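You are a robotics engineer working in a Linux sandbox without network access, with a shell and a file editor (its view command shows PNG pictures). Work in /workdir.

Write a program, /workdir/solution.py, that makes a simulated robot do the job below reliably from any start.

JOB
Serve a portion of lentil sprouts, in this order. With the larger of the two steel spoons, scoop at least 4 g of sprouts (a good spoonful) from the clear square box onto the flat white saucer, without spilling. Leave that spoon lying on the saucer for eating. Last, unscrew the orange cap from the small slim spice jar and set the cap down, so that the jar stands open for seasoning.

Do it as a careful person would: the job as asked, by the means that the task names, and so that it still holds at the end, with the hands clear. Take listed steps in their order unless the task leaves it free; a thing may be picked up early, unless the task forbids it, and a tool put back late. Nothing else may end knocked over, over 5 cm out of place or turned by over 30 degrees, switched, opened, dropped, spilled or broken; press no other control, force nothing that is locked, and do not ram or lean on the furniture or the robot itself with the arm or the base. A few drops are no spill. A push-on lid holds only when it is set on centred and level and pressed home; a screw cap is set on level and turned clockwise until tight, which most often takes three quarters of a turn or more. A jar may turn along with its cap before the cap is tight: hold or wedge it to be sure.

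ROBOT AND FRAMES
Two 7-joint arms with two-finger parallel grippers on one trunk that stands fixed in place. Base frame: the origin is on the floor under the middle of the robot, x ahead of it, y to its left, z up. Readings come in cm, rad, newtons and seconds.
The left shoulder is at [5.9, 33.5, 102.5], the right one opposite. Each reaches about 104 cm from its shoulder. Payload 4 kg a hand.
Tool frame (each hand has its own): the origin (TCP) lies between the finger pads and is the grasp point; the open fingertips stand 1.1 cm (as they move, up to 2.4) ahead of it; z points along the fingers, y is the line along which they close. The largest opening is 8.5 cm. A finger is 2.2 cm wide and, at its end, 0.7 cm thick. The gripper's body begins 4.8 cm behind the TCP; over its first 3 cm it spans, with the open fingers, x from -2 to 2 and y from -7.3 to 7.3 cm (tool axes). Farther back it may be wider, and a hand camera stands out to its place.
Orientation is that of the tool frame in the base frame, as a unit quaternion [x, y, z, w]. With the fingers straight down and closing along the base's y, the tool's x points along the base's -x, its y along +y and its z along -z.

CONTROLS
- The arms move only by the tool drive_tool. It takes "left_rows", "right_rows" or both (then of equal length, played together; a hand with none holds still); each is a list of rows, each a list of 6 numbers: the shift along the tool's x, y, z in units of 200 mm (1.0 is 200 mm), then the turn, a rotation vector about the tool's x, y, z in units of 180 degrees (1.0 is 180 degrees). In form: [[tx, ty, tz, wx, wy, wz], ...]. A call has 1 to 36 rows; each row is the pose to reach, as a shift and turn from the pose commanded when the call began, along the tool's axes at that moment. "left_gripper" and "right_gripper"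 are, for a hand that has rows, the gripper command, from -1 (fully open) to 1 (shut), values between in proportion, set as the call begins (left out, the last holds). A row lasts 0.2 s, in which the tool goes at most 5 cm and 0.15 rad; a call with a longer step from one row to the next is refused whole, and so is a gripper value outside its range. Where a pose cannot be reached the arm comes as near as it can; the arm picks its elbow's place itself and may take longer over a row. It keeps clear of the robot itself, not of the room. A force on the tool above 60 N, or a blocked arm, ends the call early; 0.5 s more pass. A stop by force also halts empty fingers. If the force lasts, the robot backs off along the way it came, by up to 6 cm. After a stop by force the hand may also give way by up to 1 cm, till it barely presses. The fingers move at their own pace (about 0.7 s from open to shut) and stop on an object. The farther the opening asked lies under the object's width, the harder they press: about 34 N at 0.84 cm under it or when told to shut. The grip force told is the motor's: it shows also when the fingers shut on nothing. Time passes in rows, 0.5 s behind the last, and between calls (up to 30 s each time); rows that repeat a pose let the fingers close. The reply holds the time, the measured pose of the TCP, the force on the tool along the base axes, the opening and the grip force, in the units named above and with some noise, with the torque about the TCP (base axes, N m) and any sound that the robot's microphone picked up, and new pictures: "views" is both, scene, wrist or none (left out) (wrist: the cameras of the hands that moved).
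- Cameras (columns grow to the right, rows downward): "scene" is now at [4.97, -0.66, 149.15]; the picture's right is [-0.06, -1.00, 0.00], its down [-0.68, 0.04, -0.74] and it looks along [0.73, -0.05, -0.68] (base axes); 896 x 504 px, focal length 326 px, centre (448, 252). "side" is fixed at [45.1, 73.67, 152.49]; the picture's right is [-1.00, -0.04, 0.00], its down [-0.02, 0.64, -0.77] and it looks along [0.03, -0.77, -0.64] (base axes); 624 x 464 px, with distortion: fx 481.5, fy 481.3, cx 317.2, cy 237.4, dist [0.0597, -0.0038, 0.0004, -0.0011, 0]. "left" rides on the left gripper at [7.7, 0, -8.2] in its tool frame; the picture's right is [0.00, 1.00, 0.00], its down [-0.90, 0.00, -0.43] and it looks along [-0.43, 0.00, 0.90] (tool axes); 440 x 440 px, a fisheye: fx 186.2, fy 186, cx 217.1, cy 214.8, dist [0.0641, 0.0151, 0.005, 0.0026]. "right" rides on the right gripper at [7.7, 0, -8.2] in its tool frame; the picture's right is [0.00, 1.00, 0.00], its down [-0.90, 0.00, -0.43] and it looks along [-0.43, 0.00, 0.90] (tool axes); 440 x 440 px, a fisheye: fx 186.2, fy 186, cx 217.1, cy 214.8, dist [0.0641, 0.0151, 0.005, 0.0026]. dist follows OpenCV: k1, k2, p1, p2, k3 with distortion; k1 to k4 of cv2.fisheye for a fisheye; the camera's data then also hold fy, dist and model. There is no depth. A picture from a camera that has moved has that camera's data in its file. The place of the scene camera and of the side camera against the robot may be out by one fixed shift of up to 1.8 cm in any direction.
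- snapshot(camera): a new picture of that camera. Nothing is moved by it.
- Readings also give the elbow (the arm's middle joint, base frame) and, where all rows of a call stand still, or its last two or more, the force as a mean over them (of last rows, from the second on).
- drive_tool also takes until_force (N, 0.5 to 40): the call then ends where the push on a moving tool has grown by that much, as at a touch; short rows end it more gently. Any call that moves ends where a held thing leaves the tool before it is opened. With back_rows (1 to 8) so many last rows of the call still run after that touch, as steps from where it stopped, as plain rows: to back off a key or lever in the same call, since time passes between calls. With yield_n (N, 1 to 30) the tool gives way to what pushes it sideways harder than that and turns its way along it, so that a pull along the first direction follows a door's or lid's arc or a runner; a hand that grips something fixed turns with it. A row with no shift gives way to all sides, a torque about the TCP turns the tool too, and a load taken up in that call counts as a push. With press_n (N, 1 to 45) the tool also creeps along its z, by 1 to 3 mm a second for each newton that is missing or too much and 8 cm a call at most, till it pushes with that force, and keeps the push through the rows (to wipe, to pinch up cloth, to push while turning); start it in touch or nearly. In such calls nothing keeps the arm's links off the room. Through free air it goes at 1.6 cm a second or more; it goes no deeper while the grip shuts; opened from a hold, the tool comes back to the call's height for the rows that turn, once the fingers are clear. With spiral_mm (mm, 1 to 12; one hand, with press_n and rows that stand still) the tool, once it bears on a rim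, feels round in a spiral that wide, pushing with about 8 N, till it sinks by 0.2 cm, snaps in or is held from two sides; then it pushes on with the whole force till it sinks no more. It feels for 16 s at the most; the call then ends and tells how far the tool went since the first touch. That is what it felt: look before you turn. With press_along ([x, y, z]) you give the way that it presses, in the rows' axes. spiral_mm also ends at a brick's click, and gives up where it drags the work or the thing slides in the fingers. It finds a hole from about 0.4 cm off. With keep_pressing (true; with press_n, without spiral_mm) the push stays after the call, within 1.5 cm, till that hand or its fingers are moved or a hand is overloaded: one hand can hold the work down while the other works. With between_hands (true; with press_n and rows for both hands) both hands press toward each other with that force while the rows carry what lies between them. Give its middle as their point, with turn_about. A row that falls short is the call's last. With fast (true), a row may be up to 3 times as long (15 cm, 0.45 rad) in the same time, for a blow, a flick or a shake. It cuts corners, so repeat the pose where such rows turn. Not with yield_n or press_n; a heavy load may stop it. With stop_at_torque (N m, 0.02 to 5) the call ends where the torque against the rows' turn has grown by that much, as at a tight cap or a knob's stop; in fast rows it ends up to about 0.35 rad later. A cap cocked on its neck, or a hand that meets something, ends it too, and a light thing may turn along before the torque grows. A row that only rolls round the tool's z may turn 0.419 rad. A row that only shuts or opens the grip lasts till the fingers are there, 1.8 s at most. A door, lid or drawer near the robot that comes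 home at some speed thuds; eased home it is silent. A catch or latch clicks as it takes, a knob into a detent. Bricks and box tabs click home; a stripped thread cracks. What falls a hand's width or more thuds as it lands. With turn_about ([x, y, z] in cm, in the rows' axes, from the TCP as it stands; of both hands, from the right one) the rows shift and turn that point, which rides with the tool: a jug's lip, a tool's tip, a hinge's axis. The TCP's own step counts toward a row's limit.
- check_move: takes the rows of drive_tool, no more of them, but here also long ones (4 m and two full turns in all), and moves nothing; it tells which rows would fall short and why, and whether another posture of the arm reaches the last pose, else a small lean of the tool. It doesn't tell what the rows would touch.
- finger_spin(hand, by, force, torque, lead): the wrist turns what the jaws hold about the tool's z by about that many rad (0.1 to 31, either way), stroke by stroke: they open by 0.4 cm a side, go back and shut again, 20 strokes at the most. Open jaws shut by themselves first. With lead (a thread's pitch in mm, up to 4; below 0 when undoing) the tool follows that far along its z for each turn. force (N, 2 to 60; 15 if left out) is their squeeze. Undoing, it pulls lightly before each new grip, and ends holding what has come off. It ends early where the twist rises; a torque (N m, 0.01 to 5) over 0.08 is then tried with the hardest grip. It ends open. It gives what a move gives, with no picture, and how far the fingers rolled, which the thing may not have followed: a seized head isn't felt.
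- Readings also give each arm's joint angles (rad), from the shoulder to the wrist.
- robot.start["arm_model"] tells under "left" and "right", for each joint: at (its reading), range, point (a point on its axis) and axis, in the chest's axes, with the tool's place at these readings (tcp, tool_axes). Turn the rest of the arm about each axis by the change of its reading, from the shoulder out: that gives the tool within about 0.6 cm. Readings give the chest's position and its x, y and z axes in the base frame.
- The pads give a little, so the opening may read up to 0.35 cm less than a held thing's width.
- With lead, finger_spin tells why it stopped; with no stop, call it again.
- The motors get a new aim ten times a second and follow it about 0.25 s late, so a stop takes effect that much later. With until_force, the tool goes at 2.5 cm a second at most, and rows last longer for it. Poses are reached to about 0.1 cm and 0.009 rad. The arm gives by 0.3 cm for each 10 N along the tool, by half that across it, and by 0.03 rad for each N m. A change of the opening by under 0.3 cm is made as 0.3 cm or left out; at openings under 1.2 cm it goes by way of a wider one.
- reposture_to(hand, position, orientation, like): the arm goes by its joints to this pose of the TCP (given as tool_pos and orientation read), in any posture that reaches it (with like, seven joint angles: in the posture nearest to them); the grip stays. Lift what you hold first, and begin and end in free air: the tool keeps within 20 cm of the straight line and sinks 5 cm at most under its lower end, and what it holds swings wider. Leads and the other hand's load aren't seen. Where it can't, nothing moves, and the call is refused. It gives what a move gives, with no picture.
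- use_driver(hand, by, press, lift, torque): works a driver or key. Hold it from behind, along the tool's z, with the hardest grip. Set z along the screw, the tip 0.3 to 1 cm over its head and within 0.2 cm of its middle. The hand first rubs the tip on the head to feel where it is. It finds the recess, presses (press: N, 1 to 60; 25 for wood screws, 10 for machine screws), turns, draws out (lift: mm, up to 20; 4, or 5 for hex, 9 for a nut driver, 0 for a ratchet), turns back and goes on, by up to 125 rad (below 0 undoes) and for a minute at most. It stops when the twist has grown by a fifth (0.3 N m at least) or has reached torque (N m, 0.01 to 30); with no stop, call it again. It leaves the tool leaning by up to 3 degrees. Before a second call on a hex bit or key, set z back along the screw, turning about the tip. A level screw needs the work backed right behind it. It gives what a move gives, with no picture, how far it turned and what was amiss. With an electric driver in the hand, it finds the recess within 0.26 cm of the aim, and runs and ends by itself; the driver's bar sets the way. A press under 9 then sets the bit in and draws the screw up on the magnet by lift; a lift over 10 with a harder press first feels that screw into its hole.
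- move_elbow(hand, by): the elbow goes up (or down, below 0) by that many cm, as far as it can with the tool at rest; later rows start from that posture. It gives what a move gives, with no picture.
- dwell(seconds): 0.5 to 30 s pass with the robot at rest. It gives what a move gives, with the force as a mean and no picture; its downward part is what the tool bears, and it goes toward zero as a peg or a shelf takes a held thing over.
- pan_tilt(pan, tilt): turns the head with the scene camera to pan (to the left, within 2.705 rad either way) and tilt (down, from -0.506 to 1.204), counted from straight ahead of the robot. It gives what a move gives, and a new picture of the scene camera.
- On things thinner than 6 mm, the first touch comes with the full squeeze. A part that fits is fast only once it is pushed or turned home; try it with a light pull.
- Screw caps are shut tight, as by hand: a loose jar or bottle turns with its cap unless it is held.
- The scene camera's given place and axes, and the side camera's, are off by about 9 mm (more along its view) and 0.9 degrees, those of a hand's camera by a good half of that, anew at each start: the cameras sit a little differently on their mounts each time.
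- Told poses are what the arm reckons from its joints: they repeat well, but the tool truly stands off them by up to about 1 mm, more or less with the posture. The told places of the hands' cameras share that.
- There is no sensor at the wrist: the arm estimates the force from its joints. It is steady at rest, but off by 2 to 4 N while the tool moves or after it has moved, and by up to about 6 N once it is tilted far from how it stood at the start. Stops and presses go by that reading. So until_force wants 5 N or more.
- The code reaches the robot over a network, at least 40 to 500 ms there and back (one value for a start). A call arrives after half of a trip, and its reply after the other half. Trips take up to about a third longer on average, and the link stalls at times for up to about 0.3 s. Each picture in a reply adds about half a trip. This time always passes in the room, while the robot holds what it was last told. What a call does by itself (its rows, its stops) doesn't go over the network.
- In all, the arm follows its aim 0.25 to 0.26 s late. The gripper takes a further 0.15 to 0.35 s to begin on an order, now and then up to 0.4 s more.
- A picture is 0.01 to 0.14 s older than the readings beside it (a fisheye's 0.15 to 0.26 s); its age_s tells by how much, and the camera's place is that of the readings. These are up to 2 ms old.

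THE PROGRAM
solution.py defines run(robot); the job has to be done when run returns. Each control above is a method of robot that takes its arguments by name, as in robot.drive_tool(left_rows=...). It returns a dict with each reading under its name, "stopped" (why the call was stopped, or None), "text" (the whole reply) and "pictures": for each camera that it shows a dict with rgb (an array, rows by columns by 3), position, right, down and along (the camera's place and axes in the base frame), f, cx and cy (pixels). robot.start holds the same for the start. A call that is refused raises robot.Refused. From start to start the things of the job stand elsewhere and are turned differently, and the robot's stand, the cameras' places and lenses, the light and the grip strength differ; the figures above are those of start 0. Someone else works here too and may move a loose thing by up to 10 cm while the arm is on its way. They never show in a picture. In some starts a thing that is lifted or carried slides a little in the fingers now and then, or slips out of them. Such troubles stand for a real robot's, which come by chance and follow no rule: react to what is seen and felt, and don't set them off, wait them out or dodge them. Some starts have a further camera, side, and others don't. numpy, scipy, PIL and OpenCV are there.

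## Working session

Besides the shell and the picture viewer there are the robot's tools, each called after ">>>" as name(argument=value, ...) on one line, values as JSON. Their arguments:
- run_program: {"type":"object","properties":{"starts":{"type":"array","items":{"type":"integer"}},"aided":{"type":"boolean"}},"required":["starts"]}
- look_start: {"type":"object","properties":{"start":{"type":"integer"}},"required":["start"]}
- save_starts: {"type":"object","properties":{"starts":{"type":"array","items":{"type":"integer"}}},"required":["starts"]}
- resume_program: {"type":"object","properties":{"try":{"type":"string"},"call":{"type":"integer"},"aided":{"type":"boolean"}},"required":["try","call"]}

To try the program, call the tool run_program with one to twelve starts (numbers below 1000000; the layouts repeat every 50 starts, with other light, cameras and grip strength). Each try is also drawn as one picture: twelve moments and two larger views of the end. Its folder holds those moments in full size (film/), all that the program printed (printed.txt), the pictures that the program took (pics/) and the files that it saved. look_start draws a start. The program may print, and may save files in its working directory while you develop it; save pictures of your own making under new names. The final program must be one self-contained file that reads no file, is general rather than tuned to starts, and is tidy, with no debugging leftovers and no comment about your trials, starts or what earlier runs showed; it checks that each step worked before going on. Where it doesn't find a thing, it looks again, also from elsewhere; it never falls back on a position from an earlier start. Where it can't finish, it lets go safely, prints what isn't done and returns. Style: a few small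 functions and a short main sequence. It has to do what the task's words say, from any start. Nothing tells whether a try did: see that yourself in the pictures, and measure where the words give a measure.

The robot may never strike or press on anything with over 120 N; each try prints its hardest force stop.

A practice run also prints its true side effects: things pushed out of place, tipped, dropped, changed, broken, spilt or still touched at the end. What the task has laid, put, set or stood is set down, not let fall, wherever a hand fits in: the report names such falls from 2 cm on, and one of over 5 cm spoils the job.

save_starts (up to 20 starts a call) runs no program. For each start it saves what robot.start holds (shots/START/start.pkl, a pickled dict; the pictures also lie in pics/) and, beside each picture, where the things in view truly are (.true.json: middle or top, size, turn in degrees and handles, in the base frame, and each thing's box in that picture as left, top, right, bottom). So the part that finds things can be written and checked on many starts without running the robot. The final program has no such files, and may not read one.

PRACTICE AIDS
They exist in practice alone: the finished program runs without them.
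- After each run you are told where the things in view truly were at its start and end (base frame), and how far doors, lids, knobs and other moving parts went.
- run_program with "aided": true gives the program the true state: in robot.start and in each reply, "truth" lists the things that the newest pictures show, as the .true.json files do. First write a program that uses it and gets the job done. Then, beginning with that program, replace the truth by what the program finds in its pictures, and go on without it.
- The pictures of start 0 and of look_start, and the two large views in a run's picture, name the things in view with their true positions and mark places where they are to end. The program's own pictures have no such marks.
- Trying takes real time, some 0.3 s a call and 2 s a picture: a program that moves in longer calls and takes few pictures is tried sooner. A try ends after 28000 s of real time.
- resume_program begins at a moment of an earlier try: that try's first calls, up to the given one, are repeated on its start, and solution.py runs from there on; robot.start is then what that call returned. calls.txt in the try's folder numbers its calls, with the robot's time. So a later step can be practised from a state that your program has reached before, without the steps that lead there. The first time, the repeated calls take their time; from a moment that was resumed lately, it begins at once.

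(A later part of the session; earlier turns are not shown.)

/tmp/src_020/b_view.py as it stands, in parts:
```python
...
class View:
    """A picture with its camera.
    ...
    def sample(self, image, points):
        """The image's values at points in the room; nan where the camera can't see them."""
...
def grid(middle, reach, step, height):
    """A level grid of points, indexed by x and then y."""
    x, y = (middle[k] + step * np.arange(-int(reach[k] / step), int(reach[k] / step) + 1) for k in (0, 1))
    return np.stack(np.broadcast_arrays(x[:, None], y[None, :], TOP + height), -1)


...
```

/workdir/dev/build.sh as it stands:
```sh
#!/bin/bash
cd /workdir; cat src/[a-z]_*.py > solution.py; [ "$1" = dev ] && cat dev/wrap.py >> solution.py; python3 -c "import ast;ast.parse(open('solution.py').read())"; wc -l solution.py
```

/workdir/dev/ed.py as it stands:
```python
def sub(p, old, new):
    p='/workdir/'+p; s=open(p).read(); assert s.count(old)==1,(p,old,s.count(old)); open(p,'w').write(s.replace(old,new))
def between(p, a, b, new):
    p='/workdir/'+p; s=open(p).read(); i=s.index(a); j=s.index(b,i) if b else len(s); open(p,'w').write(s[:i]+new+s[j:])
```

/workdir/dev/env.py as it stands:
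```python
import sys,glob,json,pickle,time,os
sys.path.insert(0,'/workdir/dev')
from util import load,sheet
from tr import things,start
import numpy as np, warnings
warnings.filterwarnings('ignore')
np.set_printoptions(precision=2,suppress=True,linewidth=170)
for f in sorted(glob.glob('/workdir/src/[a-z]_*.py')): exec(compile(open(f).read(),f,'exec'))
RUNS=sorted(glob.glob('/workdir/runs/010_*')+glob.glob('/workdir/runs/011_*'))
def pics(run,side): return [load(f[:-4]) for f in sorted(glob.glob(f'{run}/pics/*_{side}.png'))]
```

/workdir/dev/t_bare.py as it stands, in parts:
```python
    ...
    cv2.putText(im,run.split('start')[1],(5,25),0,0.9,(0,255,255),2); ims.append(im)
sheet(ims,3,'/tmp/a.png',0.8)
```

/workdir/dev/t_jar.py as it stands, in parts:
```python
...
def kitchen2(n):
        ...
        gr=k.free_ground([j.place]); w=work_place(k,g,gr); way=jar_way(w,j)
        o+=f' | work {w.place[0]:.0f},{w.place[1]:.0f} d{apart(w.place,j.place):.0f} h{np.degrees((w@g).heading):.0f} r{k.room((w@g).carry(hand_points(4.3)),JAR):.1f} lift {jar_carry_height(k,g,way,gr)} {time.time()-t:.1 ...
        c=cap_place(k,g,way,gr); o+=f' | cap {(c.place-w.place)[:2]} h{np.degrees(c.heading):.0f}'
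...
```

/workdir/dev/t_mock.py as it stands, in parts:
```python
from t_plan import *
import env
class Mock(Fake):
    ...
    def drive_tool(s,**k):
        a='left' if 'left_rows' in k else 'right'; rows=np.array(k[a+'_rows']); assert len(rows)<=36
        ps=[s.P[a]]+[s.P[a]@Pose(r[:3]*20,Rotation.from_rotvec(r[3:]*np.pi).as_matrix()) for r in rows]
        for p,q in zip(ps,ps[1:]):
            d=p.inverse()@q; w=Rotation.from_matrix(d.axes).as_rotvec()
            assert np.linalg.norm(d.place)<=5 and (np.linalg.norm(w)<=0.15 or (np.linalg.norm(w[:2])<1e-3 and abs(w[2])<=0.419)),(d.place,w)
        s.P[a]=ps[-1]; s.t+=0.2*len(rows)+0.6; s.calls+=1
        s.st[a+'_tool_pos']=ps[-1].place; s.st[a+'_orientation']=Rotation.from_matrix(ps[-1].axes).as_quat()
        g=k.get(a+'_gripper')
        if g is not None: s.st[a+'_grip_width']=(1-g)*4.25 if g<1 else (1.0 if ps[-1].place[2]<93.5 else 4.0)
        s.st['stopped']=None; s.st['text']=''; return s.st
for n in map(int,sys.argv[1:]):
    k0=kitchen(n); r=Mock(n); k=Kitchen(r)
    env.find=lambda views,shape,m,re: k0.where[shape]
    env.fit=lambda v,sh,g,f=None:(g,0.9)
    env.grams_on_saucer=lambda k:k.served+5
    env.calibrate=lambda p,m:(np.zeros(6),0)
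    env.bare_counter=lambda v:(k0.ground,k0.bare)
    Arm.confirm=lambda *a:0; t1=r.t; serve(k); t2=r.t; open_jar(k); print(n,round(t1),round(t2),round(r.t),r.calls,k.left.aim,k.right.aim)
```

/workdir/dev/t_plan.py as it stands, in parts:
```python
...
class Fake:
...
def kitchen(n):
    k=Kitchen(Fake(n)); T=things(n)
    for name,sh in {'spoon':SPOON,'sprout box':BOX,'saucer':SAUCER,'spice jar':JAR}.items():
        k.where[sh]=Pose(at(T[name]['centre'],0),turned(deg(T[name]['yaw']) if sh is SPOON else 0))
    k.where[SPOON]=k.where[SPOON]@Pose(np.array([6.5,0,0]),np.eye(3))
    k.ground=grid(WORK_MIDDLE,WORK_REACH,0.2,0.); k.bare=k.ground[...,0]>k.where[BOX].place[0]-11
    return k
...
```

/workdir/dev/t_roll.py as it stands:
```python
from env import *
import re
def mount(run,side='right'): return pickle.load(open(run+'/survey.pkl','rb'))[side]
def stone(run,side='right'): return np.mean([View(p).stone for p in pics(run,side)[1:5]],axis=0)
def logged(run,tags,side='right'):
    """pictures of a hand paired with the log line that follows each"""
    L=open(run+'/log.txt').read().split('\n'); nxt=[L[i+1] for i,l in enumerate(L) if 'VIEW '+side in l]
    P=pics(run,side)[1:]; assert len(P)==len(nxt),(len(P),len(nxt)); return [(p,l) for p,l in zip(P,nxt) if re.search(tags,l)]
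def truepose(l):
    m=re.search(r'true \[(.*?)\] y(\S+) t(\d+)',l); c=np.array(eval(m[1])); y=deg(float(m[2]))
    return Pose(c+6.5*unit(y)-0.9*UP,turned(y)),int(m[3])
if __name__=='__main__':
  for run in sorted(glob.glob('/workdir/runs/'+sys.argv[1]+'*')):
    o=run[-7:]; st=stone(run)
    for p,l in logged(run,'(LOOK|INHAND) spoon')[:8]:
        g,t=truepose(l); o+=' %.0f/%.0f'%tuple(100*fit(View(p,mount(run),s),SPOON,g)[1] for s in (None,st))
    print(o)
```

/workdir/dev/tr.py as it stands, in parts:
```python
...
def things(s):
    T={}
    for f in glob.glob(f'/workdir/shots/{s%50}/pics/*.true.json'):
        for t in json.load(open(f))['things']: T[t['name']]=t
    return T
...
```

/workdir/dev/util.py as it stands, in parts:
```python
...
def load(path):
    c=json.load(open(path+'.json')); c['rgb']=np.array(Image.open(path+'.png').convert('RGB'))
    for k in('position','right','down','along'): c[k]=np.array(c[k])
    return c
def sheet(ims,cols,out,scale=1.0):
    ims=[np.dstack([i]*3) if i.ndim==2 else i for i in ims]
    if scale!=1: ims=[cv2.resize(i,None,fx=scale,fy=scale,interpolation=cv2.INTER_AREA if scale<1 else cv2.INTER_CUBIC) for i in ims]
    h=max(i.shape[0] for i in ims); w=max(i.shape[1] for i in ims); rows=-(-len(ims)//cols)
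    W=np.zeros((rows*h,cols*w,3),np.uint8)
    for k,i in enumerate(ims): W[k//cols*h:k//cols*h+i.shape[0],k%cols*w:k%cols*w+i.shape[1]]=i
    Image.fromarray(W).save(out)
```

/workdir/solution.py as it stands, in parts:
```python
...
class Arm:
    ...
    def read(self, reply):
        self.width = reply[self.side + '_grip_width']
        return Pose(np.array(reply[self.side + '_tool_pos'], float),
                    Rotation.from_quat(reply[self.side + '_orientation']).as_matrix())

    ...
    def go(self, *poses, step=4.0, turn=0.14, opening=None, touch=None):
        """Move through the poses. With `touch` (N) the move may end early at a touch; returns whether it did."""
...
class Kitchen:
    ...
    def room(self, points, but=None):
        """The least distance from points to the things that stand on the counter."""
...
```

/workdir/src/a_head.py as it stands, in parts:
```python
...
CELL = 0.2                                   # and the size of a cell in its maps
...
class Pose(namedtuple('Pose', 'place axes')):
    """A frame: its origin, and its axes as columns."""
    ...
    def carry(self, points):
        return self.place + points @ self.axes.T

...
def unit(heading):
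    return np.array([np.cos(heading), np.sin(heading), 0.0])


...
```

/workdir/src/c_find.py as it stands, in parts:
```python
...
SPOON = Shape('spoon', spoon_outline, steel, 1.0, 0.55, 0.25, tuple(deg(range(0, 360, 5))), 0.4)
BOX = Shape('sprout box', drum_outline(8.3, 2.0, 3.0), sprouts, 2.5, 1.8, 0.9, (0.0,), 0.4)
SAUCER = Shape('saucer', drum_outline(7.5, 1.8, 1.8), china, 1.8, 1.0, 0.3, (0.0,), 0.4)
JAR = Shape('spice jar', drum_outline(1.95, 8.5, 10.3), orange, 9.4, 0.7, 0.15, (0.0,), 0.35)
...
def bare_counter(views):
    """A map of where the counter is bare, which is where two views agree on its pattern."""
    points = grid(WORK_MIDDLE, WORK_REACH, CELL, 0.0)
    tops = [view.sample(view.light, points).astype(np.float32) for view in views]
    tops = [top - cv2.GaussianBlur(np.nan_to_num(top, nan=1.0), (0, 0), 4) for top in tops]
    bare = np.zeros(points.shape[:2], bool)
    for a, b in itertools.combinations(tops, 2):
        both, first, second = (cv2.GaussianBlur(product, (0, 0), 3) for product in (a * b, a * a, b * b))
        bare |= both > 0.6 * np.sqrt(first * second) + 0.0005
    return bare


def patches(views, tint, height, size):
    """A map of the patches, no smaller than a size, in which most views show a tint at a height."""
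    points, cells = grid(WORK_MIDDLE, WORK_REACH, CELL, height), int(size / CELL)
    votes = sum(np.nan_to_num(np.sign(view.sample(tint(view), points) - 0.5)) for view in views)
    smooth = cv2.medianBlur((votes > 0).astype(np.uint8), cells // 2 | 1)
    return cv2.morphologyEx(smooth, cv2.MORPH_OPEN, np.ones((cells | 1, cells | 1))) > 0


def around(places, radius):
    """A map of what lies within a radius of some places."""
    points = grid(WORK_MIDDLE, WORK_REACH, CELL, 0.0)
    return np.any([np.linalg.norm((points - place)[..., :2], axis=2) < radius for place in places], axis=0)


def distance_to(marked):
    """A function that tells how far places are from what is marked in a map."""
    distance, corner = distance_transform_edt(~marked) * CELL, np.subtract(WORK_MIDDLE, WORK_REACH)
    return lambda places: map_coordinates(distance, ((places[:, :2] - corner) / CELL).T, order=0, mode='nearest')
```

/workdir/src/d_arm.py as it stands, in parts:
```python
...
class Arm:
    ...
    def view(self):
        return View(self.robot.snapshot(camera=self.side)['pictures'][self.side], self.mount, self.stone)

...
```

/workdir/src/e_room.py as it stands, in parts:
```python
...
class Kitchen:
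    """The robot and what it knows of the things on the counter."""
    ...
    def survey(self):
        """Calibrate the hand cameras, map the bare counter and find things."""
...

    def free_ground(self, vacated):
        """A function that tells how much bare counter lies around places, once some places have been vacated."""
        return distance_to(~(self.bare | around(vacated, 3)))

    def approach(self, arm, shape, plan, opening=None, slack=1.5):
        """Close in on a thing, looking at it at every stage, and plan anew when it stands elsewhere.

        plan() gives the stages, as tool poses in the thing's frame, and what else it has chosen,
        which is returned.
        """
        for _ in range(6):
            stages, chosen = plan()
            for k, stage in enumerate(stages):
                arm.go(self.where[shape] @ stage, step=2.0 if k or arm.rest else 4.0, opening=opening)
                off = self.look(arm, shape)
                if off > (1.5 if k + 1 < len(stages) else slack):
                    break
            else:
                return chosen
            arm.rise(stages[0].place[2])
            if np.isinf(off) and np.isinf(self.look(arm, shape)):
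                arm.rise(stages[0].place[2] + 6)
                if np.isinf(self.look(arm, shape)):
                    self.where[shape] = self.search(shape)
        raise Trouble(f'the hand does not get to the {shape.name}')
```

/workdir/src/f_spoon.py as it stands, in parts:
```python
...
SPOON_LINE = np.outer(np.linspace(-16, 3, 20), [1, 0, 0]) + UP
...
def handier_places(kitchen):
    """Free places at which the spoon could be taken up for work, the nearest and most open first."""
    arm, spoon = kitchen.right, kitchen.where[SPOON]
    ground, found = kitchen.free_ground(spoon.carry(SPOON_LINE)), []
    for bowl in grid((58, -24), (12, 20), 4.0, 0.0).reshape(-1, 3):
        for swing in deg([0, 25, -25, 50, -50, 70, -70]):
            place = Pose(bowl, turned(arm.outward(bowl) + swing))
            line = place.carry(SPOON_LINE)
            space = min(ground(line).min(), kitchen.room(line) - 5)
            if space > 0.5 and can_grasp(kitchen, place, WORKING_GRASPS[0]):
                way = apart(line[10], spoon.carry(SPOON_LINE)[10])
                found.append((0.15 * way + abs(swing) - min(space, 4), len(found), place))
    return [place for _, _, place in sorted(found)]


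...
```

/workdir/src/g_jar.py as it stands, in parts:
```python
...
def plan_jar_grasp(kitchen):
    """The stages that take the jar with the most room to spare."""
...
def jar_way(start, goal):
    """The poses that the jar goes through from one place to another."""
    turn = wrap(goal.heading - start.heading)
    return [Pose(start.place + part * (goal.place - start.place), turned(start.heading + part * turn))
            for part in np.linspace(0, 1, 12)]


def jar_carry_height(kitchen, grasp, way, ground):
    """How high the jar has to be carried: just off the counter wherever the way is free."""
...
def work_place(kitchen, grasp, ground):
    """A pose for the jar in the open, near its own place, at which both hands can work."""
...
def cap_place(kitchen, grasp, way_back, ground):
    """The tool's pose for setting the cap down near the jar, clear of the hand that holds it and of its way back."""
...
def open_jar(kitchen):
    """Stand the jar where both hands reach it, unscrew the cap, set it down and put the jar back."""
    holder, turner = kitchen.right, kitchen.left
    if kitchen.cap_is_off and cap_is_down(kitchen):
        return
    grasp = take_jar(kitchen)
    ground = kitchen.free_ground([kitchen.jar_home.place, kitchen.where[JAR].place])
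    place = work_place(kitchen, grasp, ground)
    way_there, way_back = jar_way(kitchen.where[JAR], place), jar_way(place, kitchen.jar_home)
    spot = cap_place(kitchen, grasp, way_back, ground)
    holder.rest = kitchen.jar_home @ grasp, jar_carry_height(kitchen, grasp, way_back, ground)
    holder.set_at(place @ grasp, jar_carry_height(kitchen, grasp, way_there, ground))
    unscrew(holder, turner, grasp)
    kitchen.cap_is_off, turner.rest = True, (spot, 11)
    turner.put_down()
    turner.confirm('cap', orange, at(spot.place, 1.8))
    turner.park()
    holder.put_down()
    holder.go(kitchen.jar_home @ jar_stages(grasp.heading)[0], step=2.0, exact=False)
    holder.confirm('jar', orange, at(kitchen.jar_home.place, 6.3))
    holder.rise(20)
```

```bash
cd /workdir/dev && python3 - <<'EOF'
from t_roll import *
print({n:things(n)[k]['centre'][:2] for n in range(40) for k in things(n) if 'tumbler' in k})
ims=[]
for s in (10,11,12,14,15,16,18,4):
    run=f'/workdir/runs/020_start{s}'
    S=pickle.load(open(run+'/survey.pkl','rb'))
    views=[]
    for side in('left','right'):
        P=pics(run,side)[1:5]; st=np.mean([View(p).stone for p in P],axis=0); views+=[View(p,S[side],st) for p in P]
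    points = grid((70,30), (22,28), CELL, 0.0)
    tops = [view.sample(view.light, points).astype(np.float32) for view in views]
    tops = [top - cv2.GaussianBlur(np.nan_to_num(top, nan=1.0), (0, 0), 4) for top in tops]
    C=[]
    for a, b in itertools.combinations(tops, 2):
        both, first, second = (cv2.GaussianBlur(product, (0, 0), 3) for product in (a * b, a * a, b * b))
        C.append(np.nan_to_num(both/(np.sqrt(first*second)+0.0008),nan=0))
    C=np.array(C); n=(C>0.6).sum(0)
    im=np.zeros(n.shape+(3,),np.uint8); im[n>=1]=(255,60,60); im[n>=2]=(255,220,60); im[n>=3]=(150,150,150); im[n>=5]=(220,220,220)
    rgb=np.nan_to_num(views[3].sample(views[3].rgb,points)).astype(np.uint8)
    both=np.ascontiguousarray(np.vstack([rgb[::-1,::-1],im[::-1,::-1]])); cv2.putText(both,str(s),(5,25),0,0.9,(0,255,255),2)
    for k,t in things(s).items():
        if 'tumbler' in k: cv2.circle(both,(int((58-t['centre'][1])/CELL),221+int((92-t['centre'][0])/CELL)),20,(0,0,255),1)
    ims.append(both)
sheet(ims,4,'/tmp/a.png',1.15)
EOF
```

```text
{1: [65.0, 40.6], 2: [67.0, 40.0], 3: [70.0, 33.1], 4: [70.0, 34.9], 6: [65.0, 48.1], 7: [70.0, 43.6], 11: [75.0, 39.1], 15: [65.0, 43.1], 19: [70.0, 45.2], 20: [70.0, 38.9], 21: [70.0, 36.9], 23: [69.0, 45.0], 27: [75.0, 38.5], 28: [67.0, 45.0], 29: [62.1, 45.0], 34: [62.9, 40.0], 35: [65.0, 41.2], 39: [70.0, 37.1]}
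```

View /tmp/a.png

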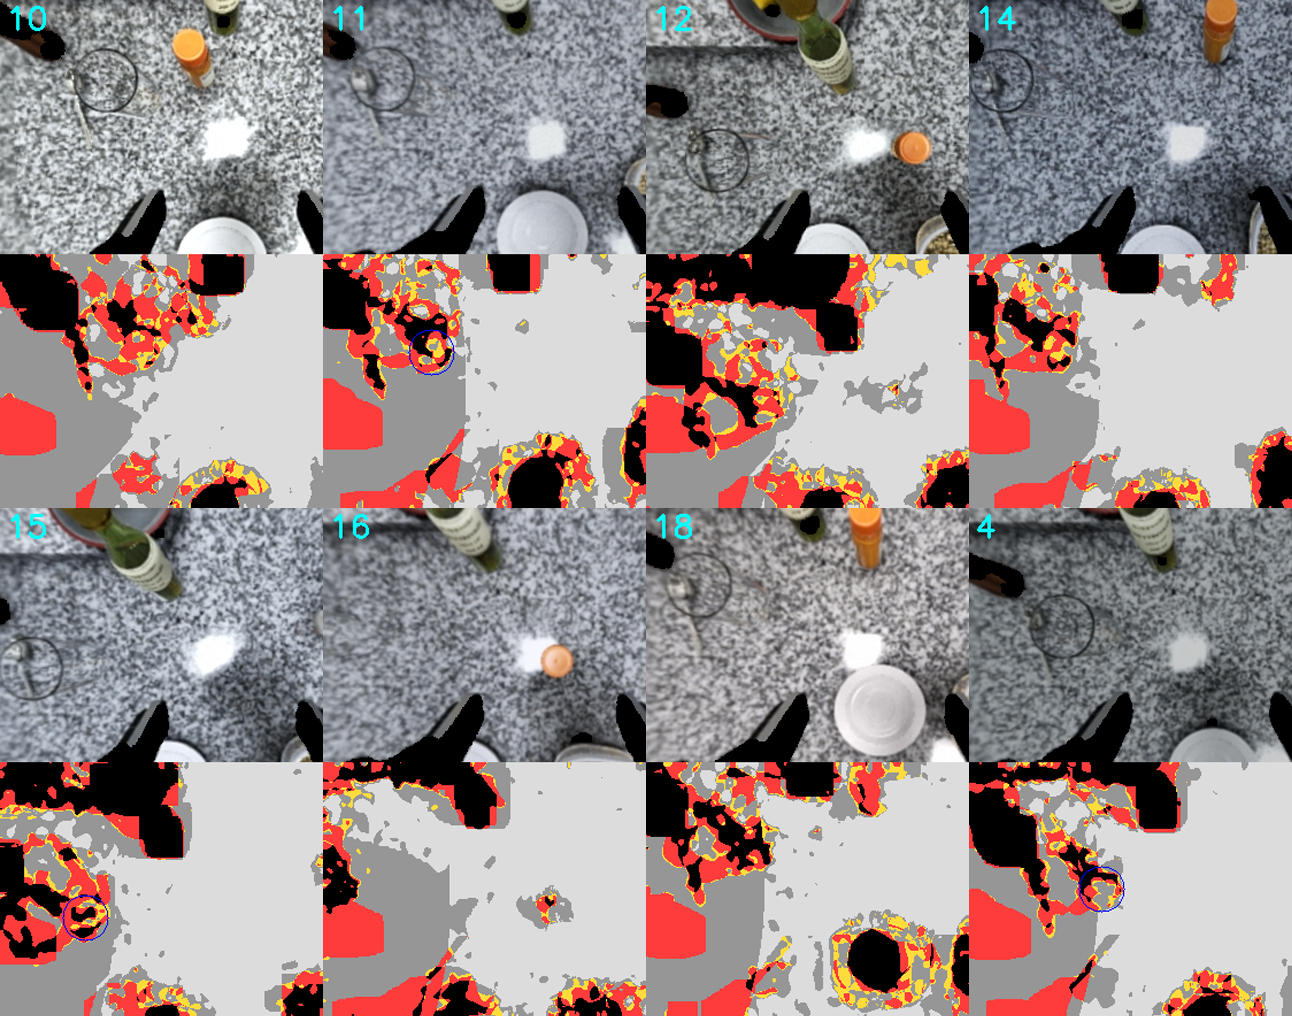

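```bash
cd /workdir/dev && python3 - <<'EOF'
from ed import *
between('src/c_find.py','    bare = np.zeros(points.shape[:2], bool)','def patches','''    agreeing = seeing = 0
    for a, b in itertools.combinations(tops, 2):
        both, first, second = (cv2.GaussianBlur(product, (0, 0), 3) for product in (a * b, a * a, b * b))
        agreeing += both > 0.6 * np.sqrt(first * second) + 0.0005
        seeing += np.isfinite(both)
    return cv2.medianBlur((agreeing >= np.clip(seeing, 1, 3)).astype(np.uint8), 7) > 0


''')
sub('src/c_find.py',"which is where two views agree on its pattern","which is where the views agree on its pattern")
EOF
cat > t_bare.py <<'EOF'
from t_roll import *
from t_plan import Fake
ims=[]
for run in sorted(glob.glob('/workdir/runs/'+sys.argv[1]+'_*')):
    S=pickle.load(open(run+'/survey.pkl','rb')); n=int(run.split('start')[1])
    views=[]
    for side in('left','right'):
        P=pics(run,side)[1:5]; st=np.mean([View(p).stone for p in P],axis=0); views+=[View(p,S[side],st) for p in P]
    k=Kitchen(Fake(n%50 if n%50<40 else 0)); k.where={s:Pose(*S['where'][s.name]) for s in(BOX,SAUCER,JAR,SPOON)}
    white=patches(views,china,1.5,5.0); k.bare=bare_counter(views)&~white; k.to_scale=distance_to(white&~around([k.where[SAUCER].place],10))
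    im=np.zeros(white.shape+(3,),np.uint8); im[k.bare]=(150,150,150); im[white]=(255,255,255)
    im=np.ascontiguousarray(im[::-1,::-1])
    def px(p): return int((58-p[1])/0.2),int((92-p[0])/0.2)
    j=k.where[JAR]; cv2.circle(im,px(j.place),11,(255,128,0),2); o=str(n)
    for name,t in things(n).items():
        if 'tumbler' in name: cv2.circle(im,px(t['centre']),20,(0,0,255),2)
    try:
        g=plan_jar_grasp(k)[0][-1]; k.jar_home=j; gr=k.free_ground([j.place]); w=work_place(k,g,gr); way=jar_way(w,j)
        cv2.circle(im,px(w.place),11,(0,255,0),2); cv2.line(im,px(w.place),px(w.place-25*unit((w@g).heading)),(0,255,0),2); o+=f' lift {jar_carry_height(k,g,way,gr)}'
        c=cap_place(k,g,way,gr); cv2.circle(im,px(c.place),9,(255,0,0),-1)
        pl=handier_places(k); o+=f' places {len(pl)}'
        for p in pl[:1]: cv2.line(im,px(p.place),px(p.carry(SPOON_LINE)[0]),(0,255,255),2)
    except Trouble as e: o+=str(e)
    cv2.putText(im,o,(5,310),0,0.9,(255,255,0),2); ims.append(im)
sheet(ims,3,'/tmp/a.png',0.8)
EOF
python3 t_bare.py 020
```

```text
(no output)
```

View /tmp/a.png

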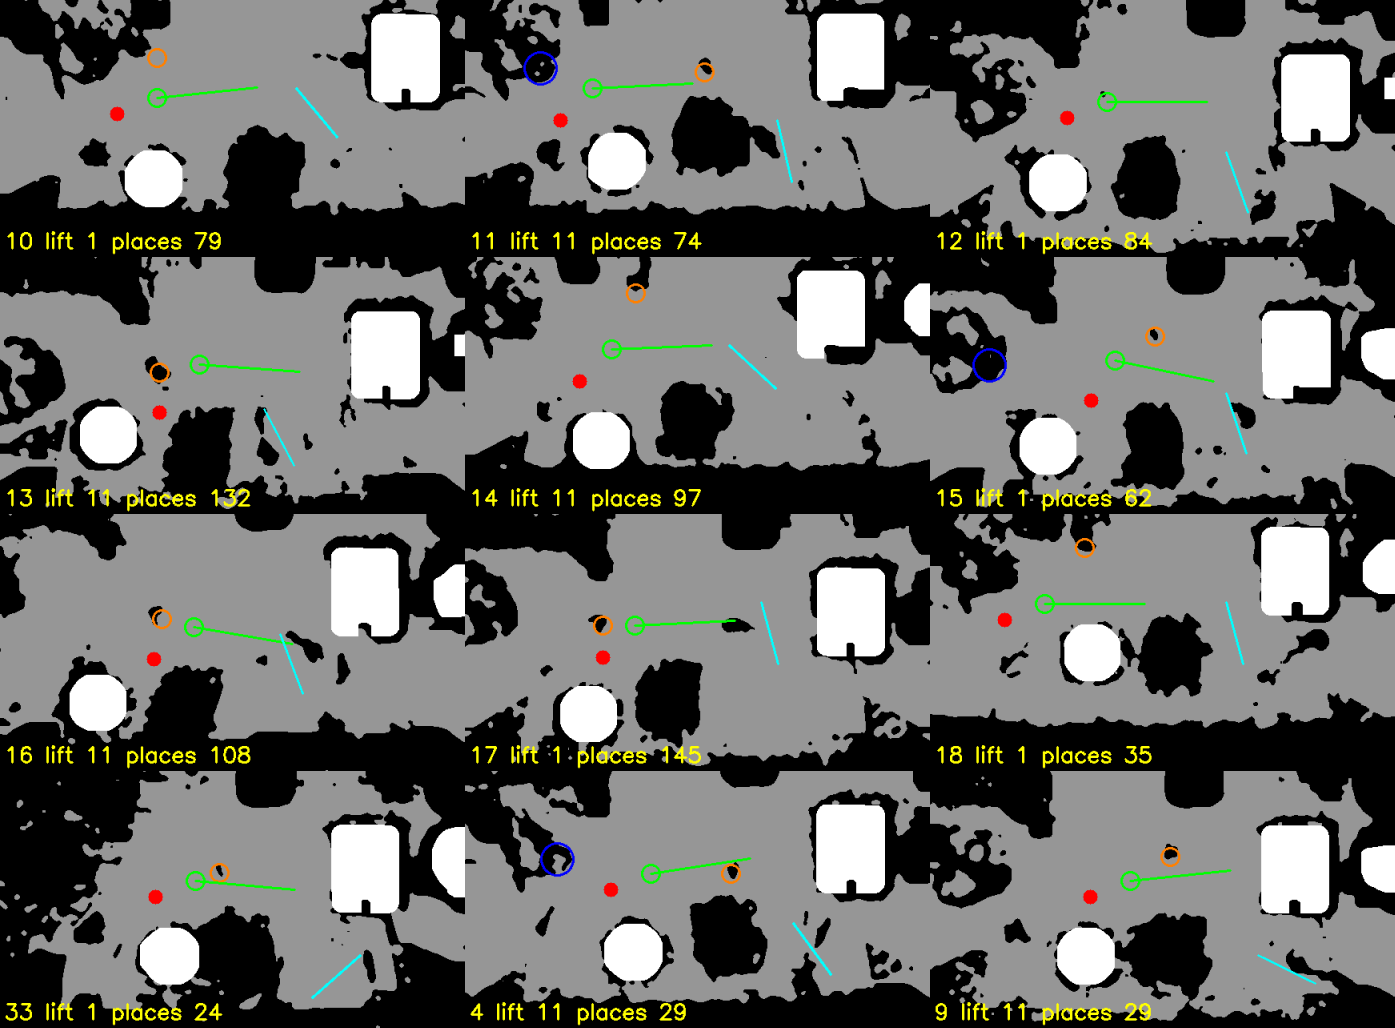

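```bash
cd /workdir/dev && for d in ../runs/020_*; do echo ${d#*start} $(grep CAL $d/log.txt | head -2 | cut -c14- | tr -d '\n'); done; python3 - <<'EOF'
from t_roll import *
run='/workdir/runs/020_start33'
sheet([p['rgb'] for p in pics(run,'left')[1:5]],4,'/tmp/a.png',0.9)
EOF
```

```text
10 [ 0.01 -0.1 -0.24] [-0.77 -0.06 0.58] 403 [ 0.14 -0.24 0.63] [-0.62 0.05 -0.33] 335
11 [0.28 0.42 0.08] [0.14 0.03 0.05] 358 [0.53 0.22 1.01] [-0.06 -0.04 0.59] 343
12 [ 0.05 -0.01 0.02] [-0.21 0.09 0.3 ] 331 [-0.04 -0.01 0.24] [-0.12 -0.05 0.44] 397
13 [ 0.19 0.21 -0.24] [-0.25 0.12 -0.27] 355 [0.6 0.15 0.5 ] [-0.13 -0.15 -0.4 ] 357
14 [ 0.32 0.3 -0.93] [ 0.03 -0.29 0.41] 362 [ 0.23 -0.06 0.49] [ 0.06 0.19 -0.24] 350
15 [ 0.05 -0.4 -0.62] [0.51 1.28 0.64] 436 [-0.02 -0.16 -1.14] [-0.78 0.17 0.3 ] 296
16 [0.35 0.61 0.11] [-0.33 -0.2 -0.25] 266 [ 0.39 -0.1 -0.4 ] [-0.29 0.18 0.51] 358
17 [ 0.02 -0.22 0.01] [-0.17 -0.06 -0.3 ] 366 [0.06 0.05 0.25] [0.6 0.23 0.54] 381
18 [0.05 0.43 0.62] [0.14 0.34 0.08] 350 [-0.37 0.27 -0.31] [ 0.23 0.66 -0.19] 318
33 [-0.3 -0.31 0.43] [ 0.26 -0.43 0.59] 312 [-0.47 0.19 1.6 ] [-0.42 0.09 0.18] 361
4 [-0.07 0.6 0.63] [-0.26 0.76 0.17] 398 [ 0.06 -0.1 -0.13] [-0.14 -0.01 -0.35] 311
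9 [ 0.02 -0.39 -0.71] [ 0.08 0.46 -0.31] 419 [ 0.16 -0.14 0.58] [-0.18 0.11 0.39] 339
```

View /tmp/a.png

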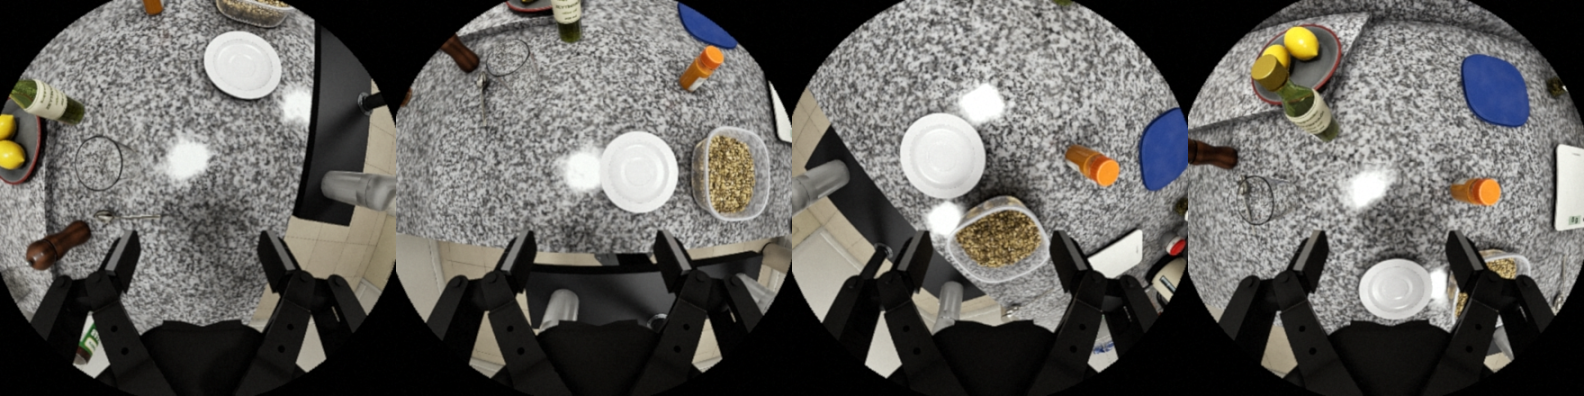

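```bash
cd /workdir/dev && python3 - <<'EOF'
from ed import *
sub('src/c_find.py',"""        both, first, second = (cv2.GaussianBlur(product, (0, 0), 3) for product in (a * b, a * a, b * b))
""","""        first, second = (cv2.GaussianBlur(top * top, (0, 0), 3) for top in (a, b))
        both = np.max([cv2.GaussianBlur(a * np.roll(b, slip, (0, 1)), (0, 0), 3)
                       for slip in itertools.product((-1, 0, 1), repeat=2)], axis=0)
""")
between('src/e_room.py','    def free_ground(','    def approach(','''    def free_ground(self, vacated, radius):
        """A function that tells how much bare counter lies around places, once a thing has vacated some."""
        return distance_to(~(self.bare | around(vacated, radius)))

''')
sub('src/f_spoon.py',"kitchen.free_ground(spoon.carry(SPOON_LINE))","kitchen.free_ground(spoon.carry(SPOON_LINE), 3)")
sub('src/g_jar.py',"kitchen.where[JAR].place])","kitchen.where[JAR].place], 6.5)")
EOF
sed -i 's/k.free_ground(\[j.place\])/k.free_ground([j.place],6.5)/' t_bare.py t_jar.py; time python3 t_bare.py 020
```

```text
real	0m17.246s
user	0m17.016s
sys	0m0.428s
```

View /tmp/a.png

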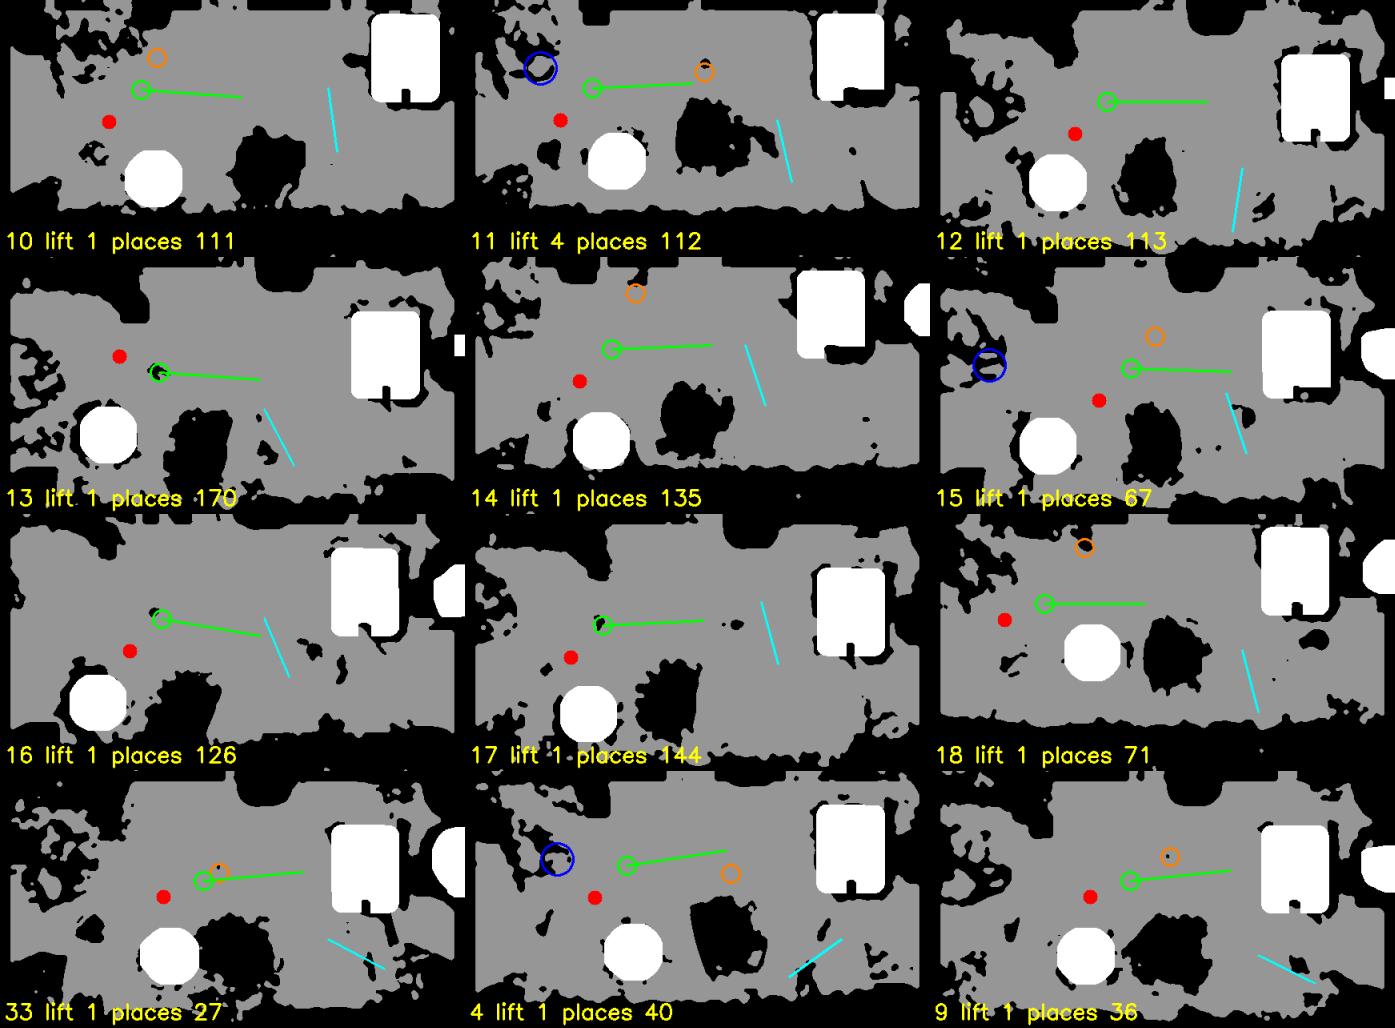

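```bash
cd /workdir/dev && python3 - <<'EOF'
s=open('t_mock.py').read()
s=s.replace("from t_plan import *","from t_jar import *").replace("k0=kitchen(n)","k0=kitchen2(n)").replace("env.grams_on_saucer=lambda k:k.served+5","env.on_saucer=lambda k:(11,15)").replace("env.bare_counter=lambda v:(k0.ground,k0.bare)","env.bare_counter=lambda v:k0.bare; env.patches=lambda *a:around([(75,-42,0)],9)").replace("else 4.0)","else 4.1)")
open('t_mock.py','w').write(s)
EOF
python3 t_mock.py 0 4 13 23 19 12 && cd .. && dev/build.sh dev && cat >> solution.py <<'EOF'
def serve(kitchen): kitchen.survey()
EOF
```

```text
0 0 93 173 81 [ 30.   50.  114.   -0.    0.   -0.9] [ 71.55  -7.81 110.     1.18  -0.43   1.22]
4 0 98 179 81 [ 30.   50.  114.   -0.    0.   -0.9] [ 68.22 -16.31 110.     1.23   0.27   1.79]
13 0 119 181 83 [ 30.   50.  114.   -0.    0.   -0.9] [ 62.36  10.02 110.     1.25  -0.09   1.5 ]
23 0 116 187 89 [ 30.   50.  114.   -0.    0.   -0.9] [ 53.14  32.5  110.     0.23  -1.23   0.19]
19 0 116 192 89 [ 30.   50.  114.   -0.    0.   -0.9] [ 69.01  -8.79 110.     1.15  -0.52   1.15]
12 0 93 156 72 [ 30.   50.  114.   -0.    0.   -0.9] [ 66.67   5.6  110.     1.26  -0.01   1.57]
1069 solution.py
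```

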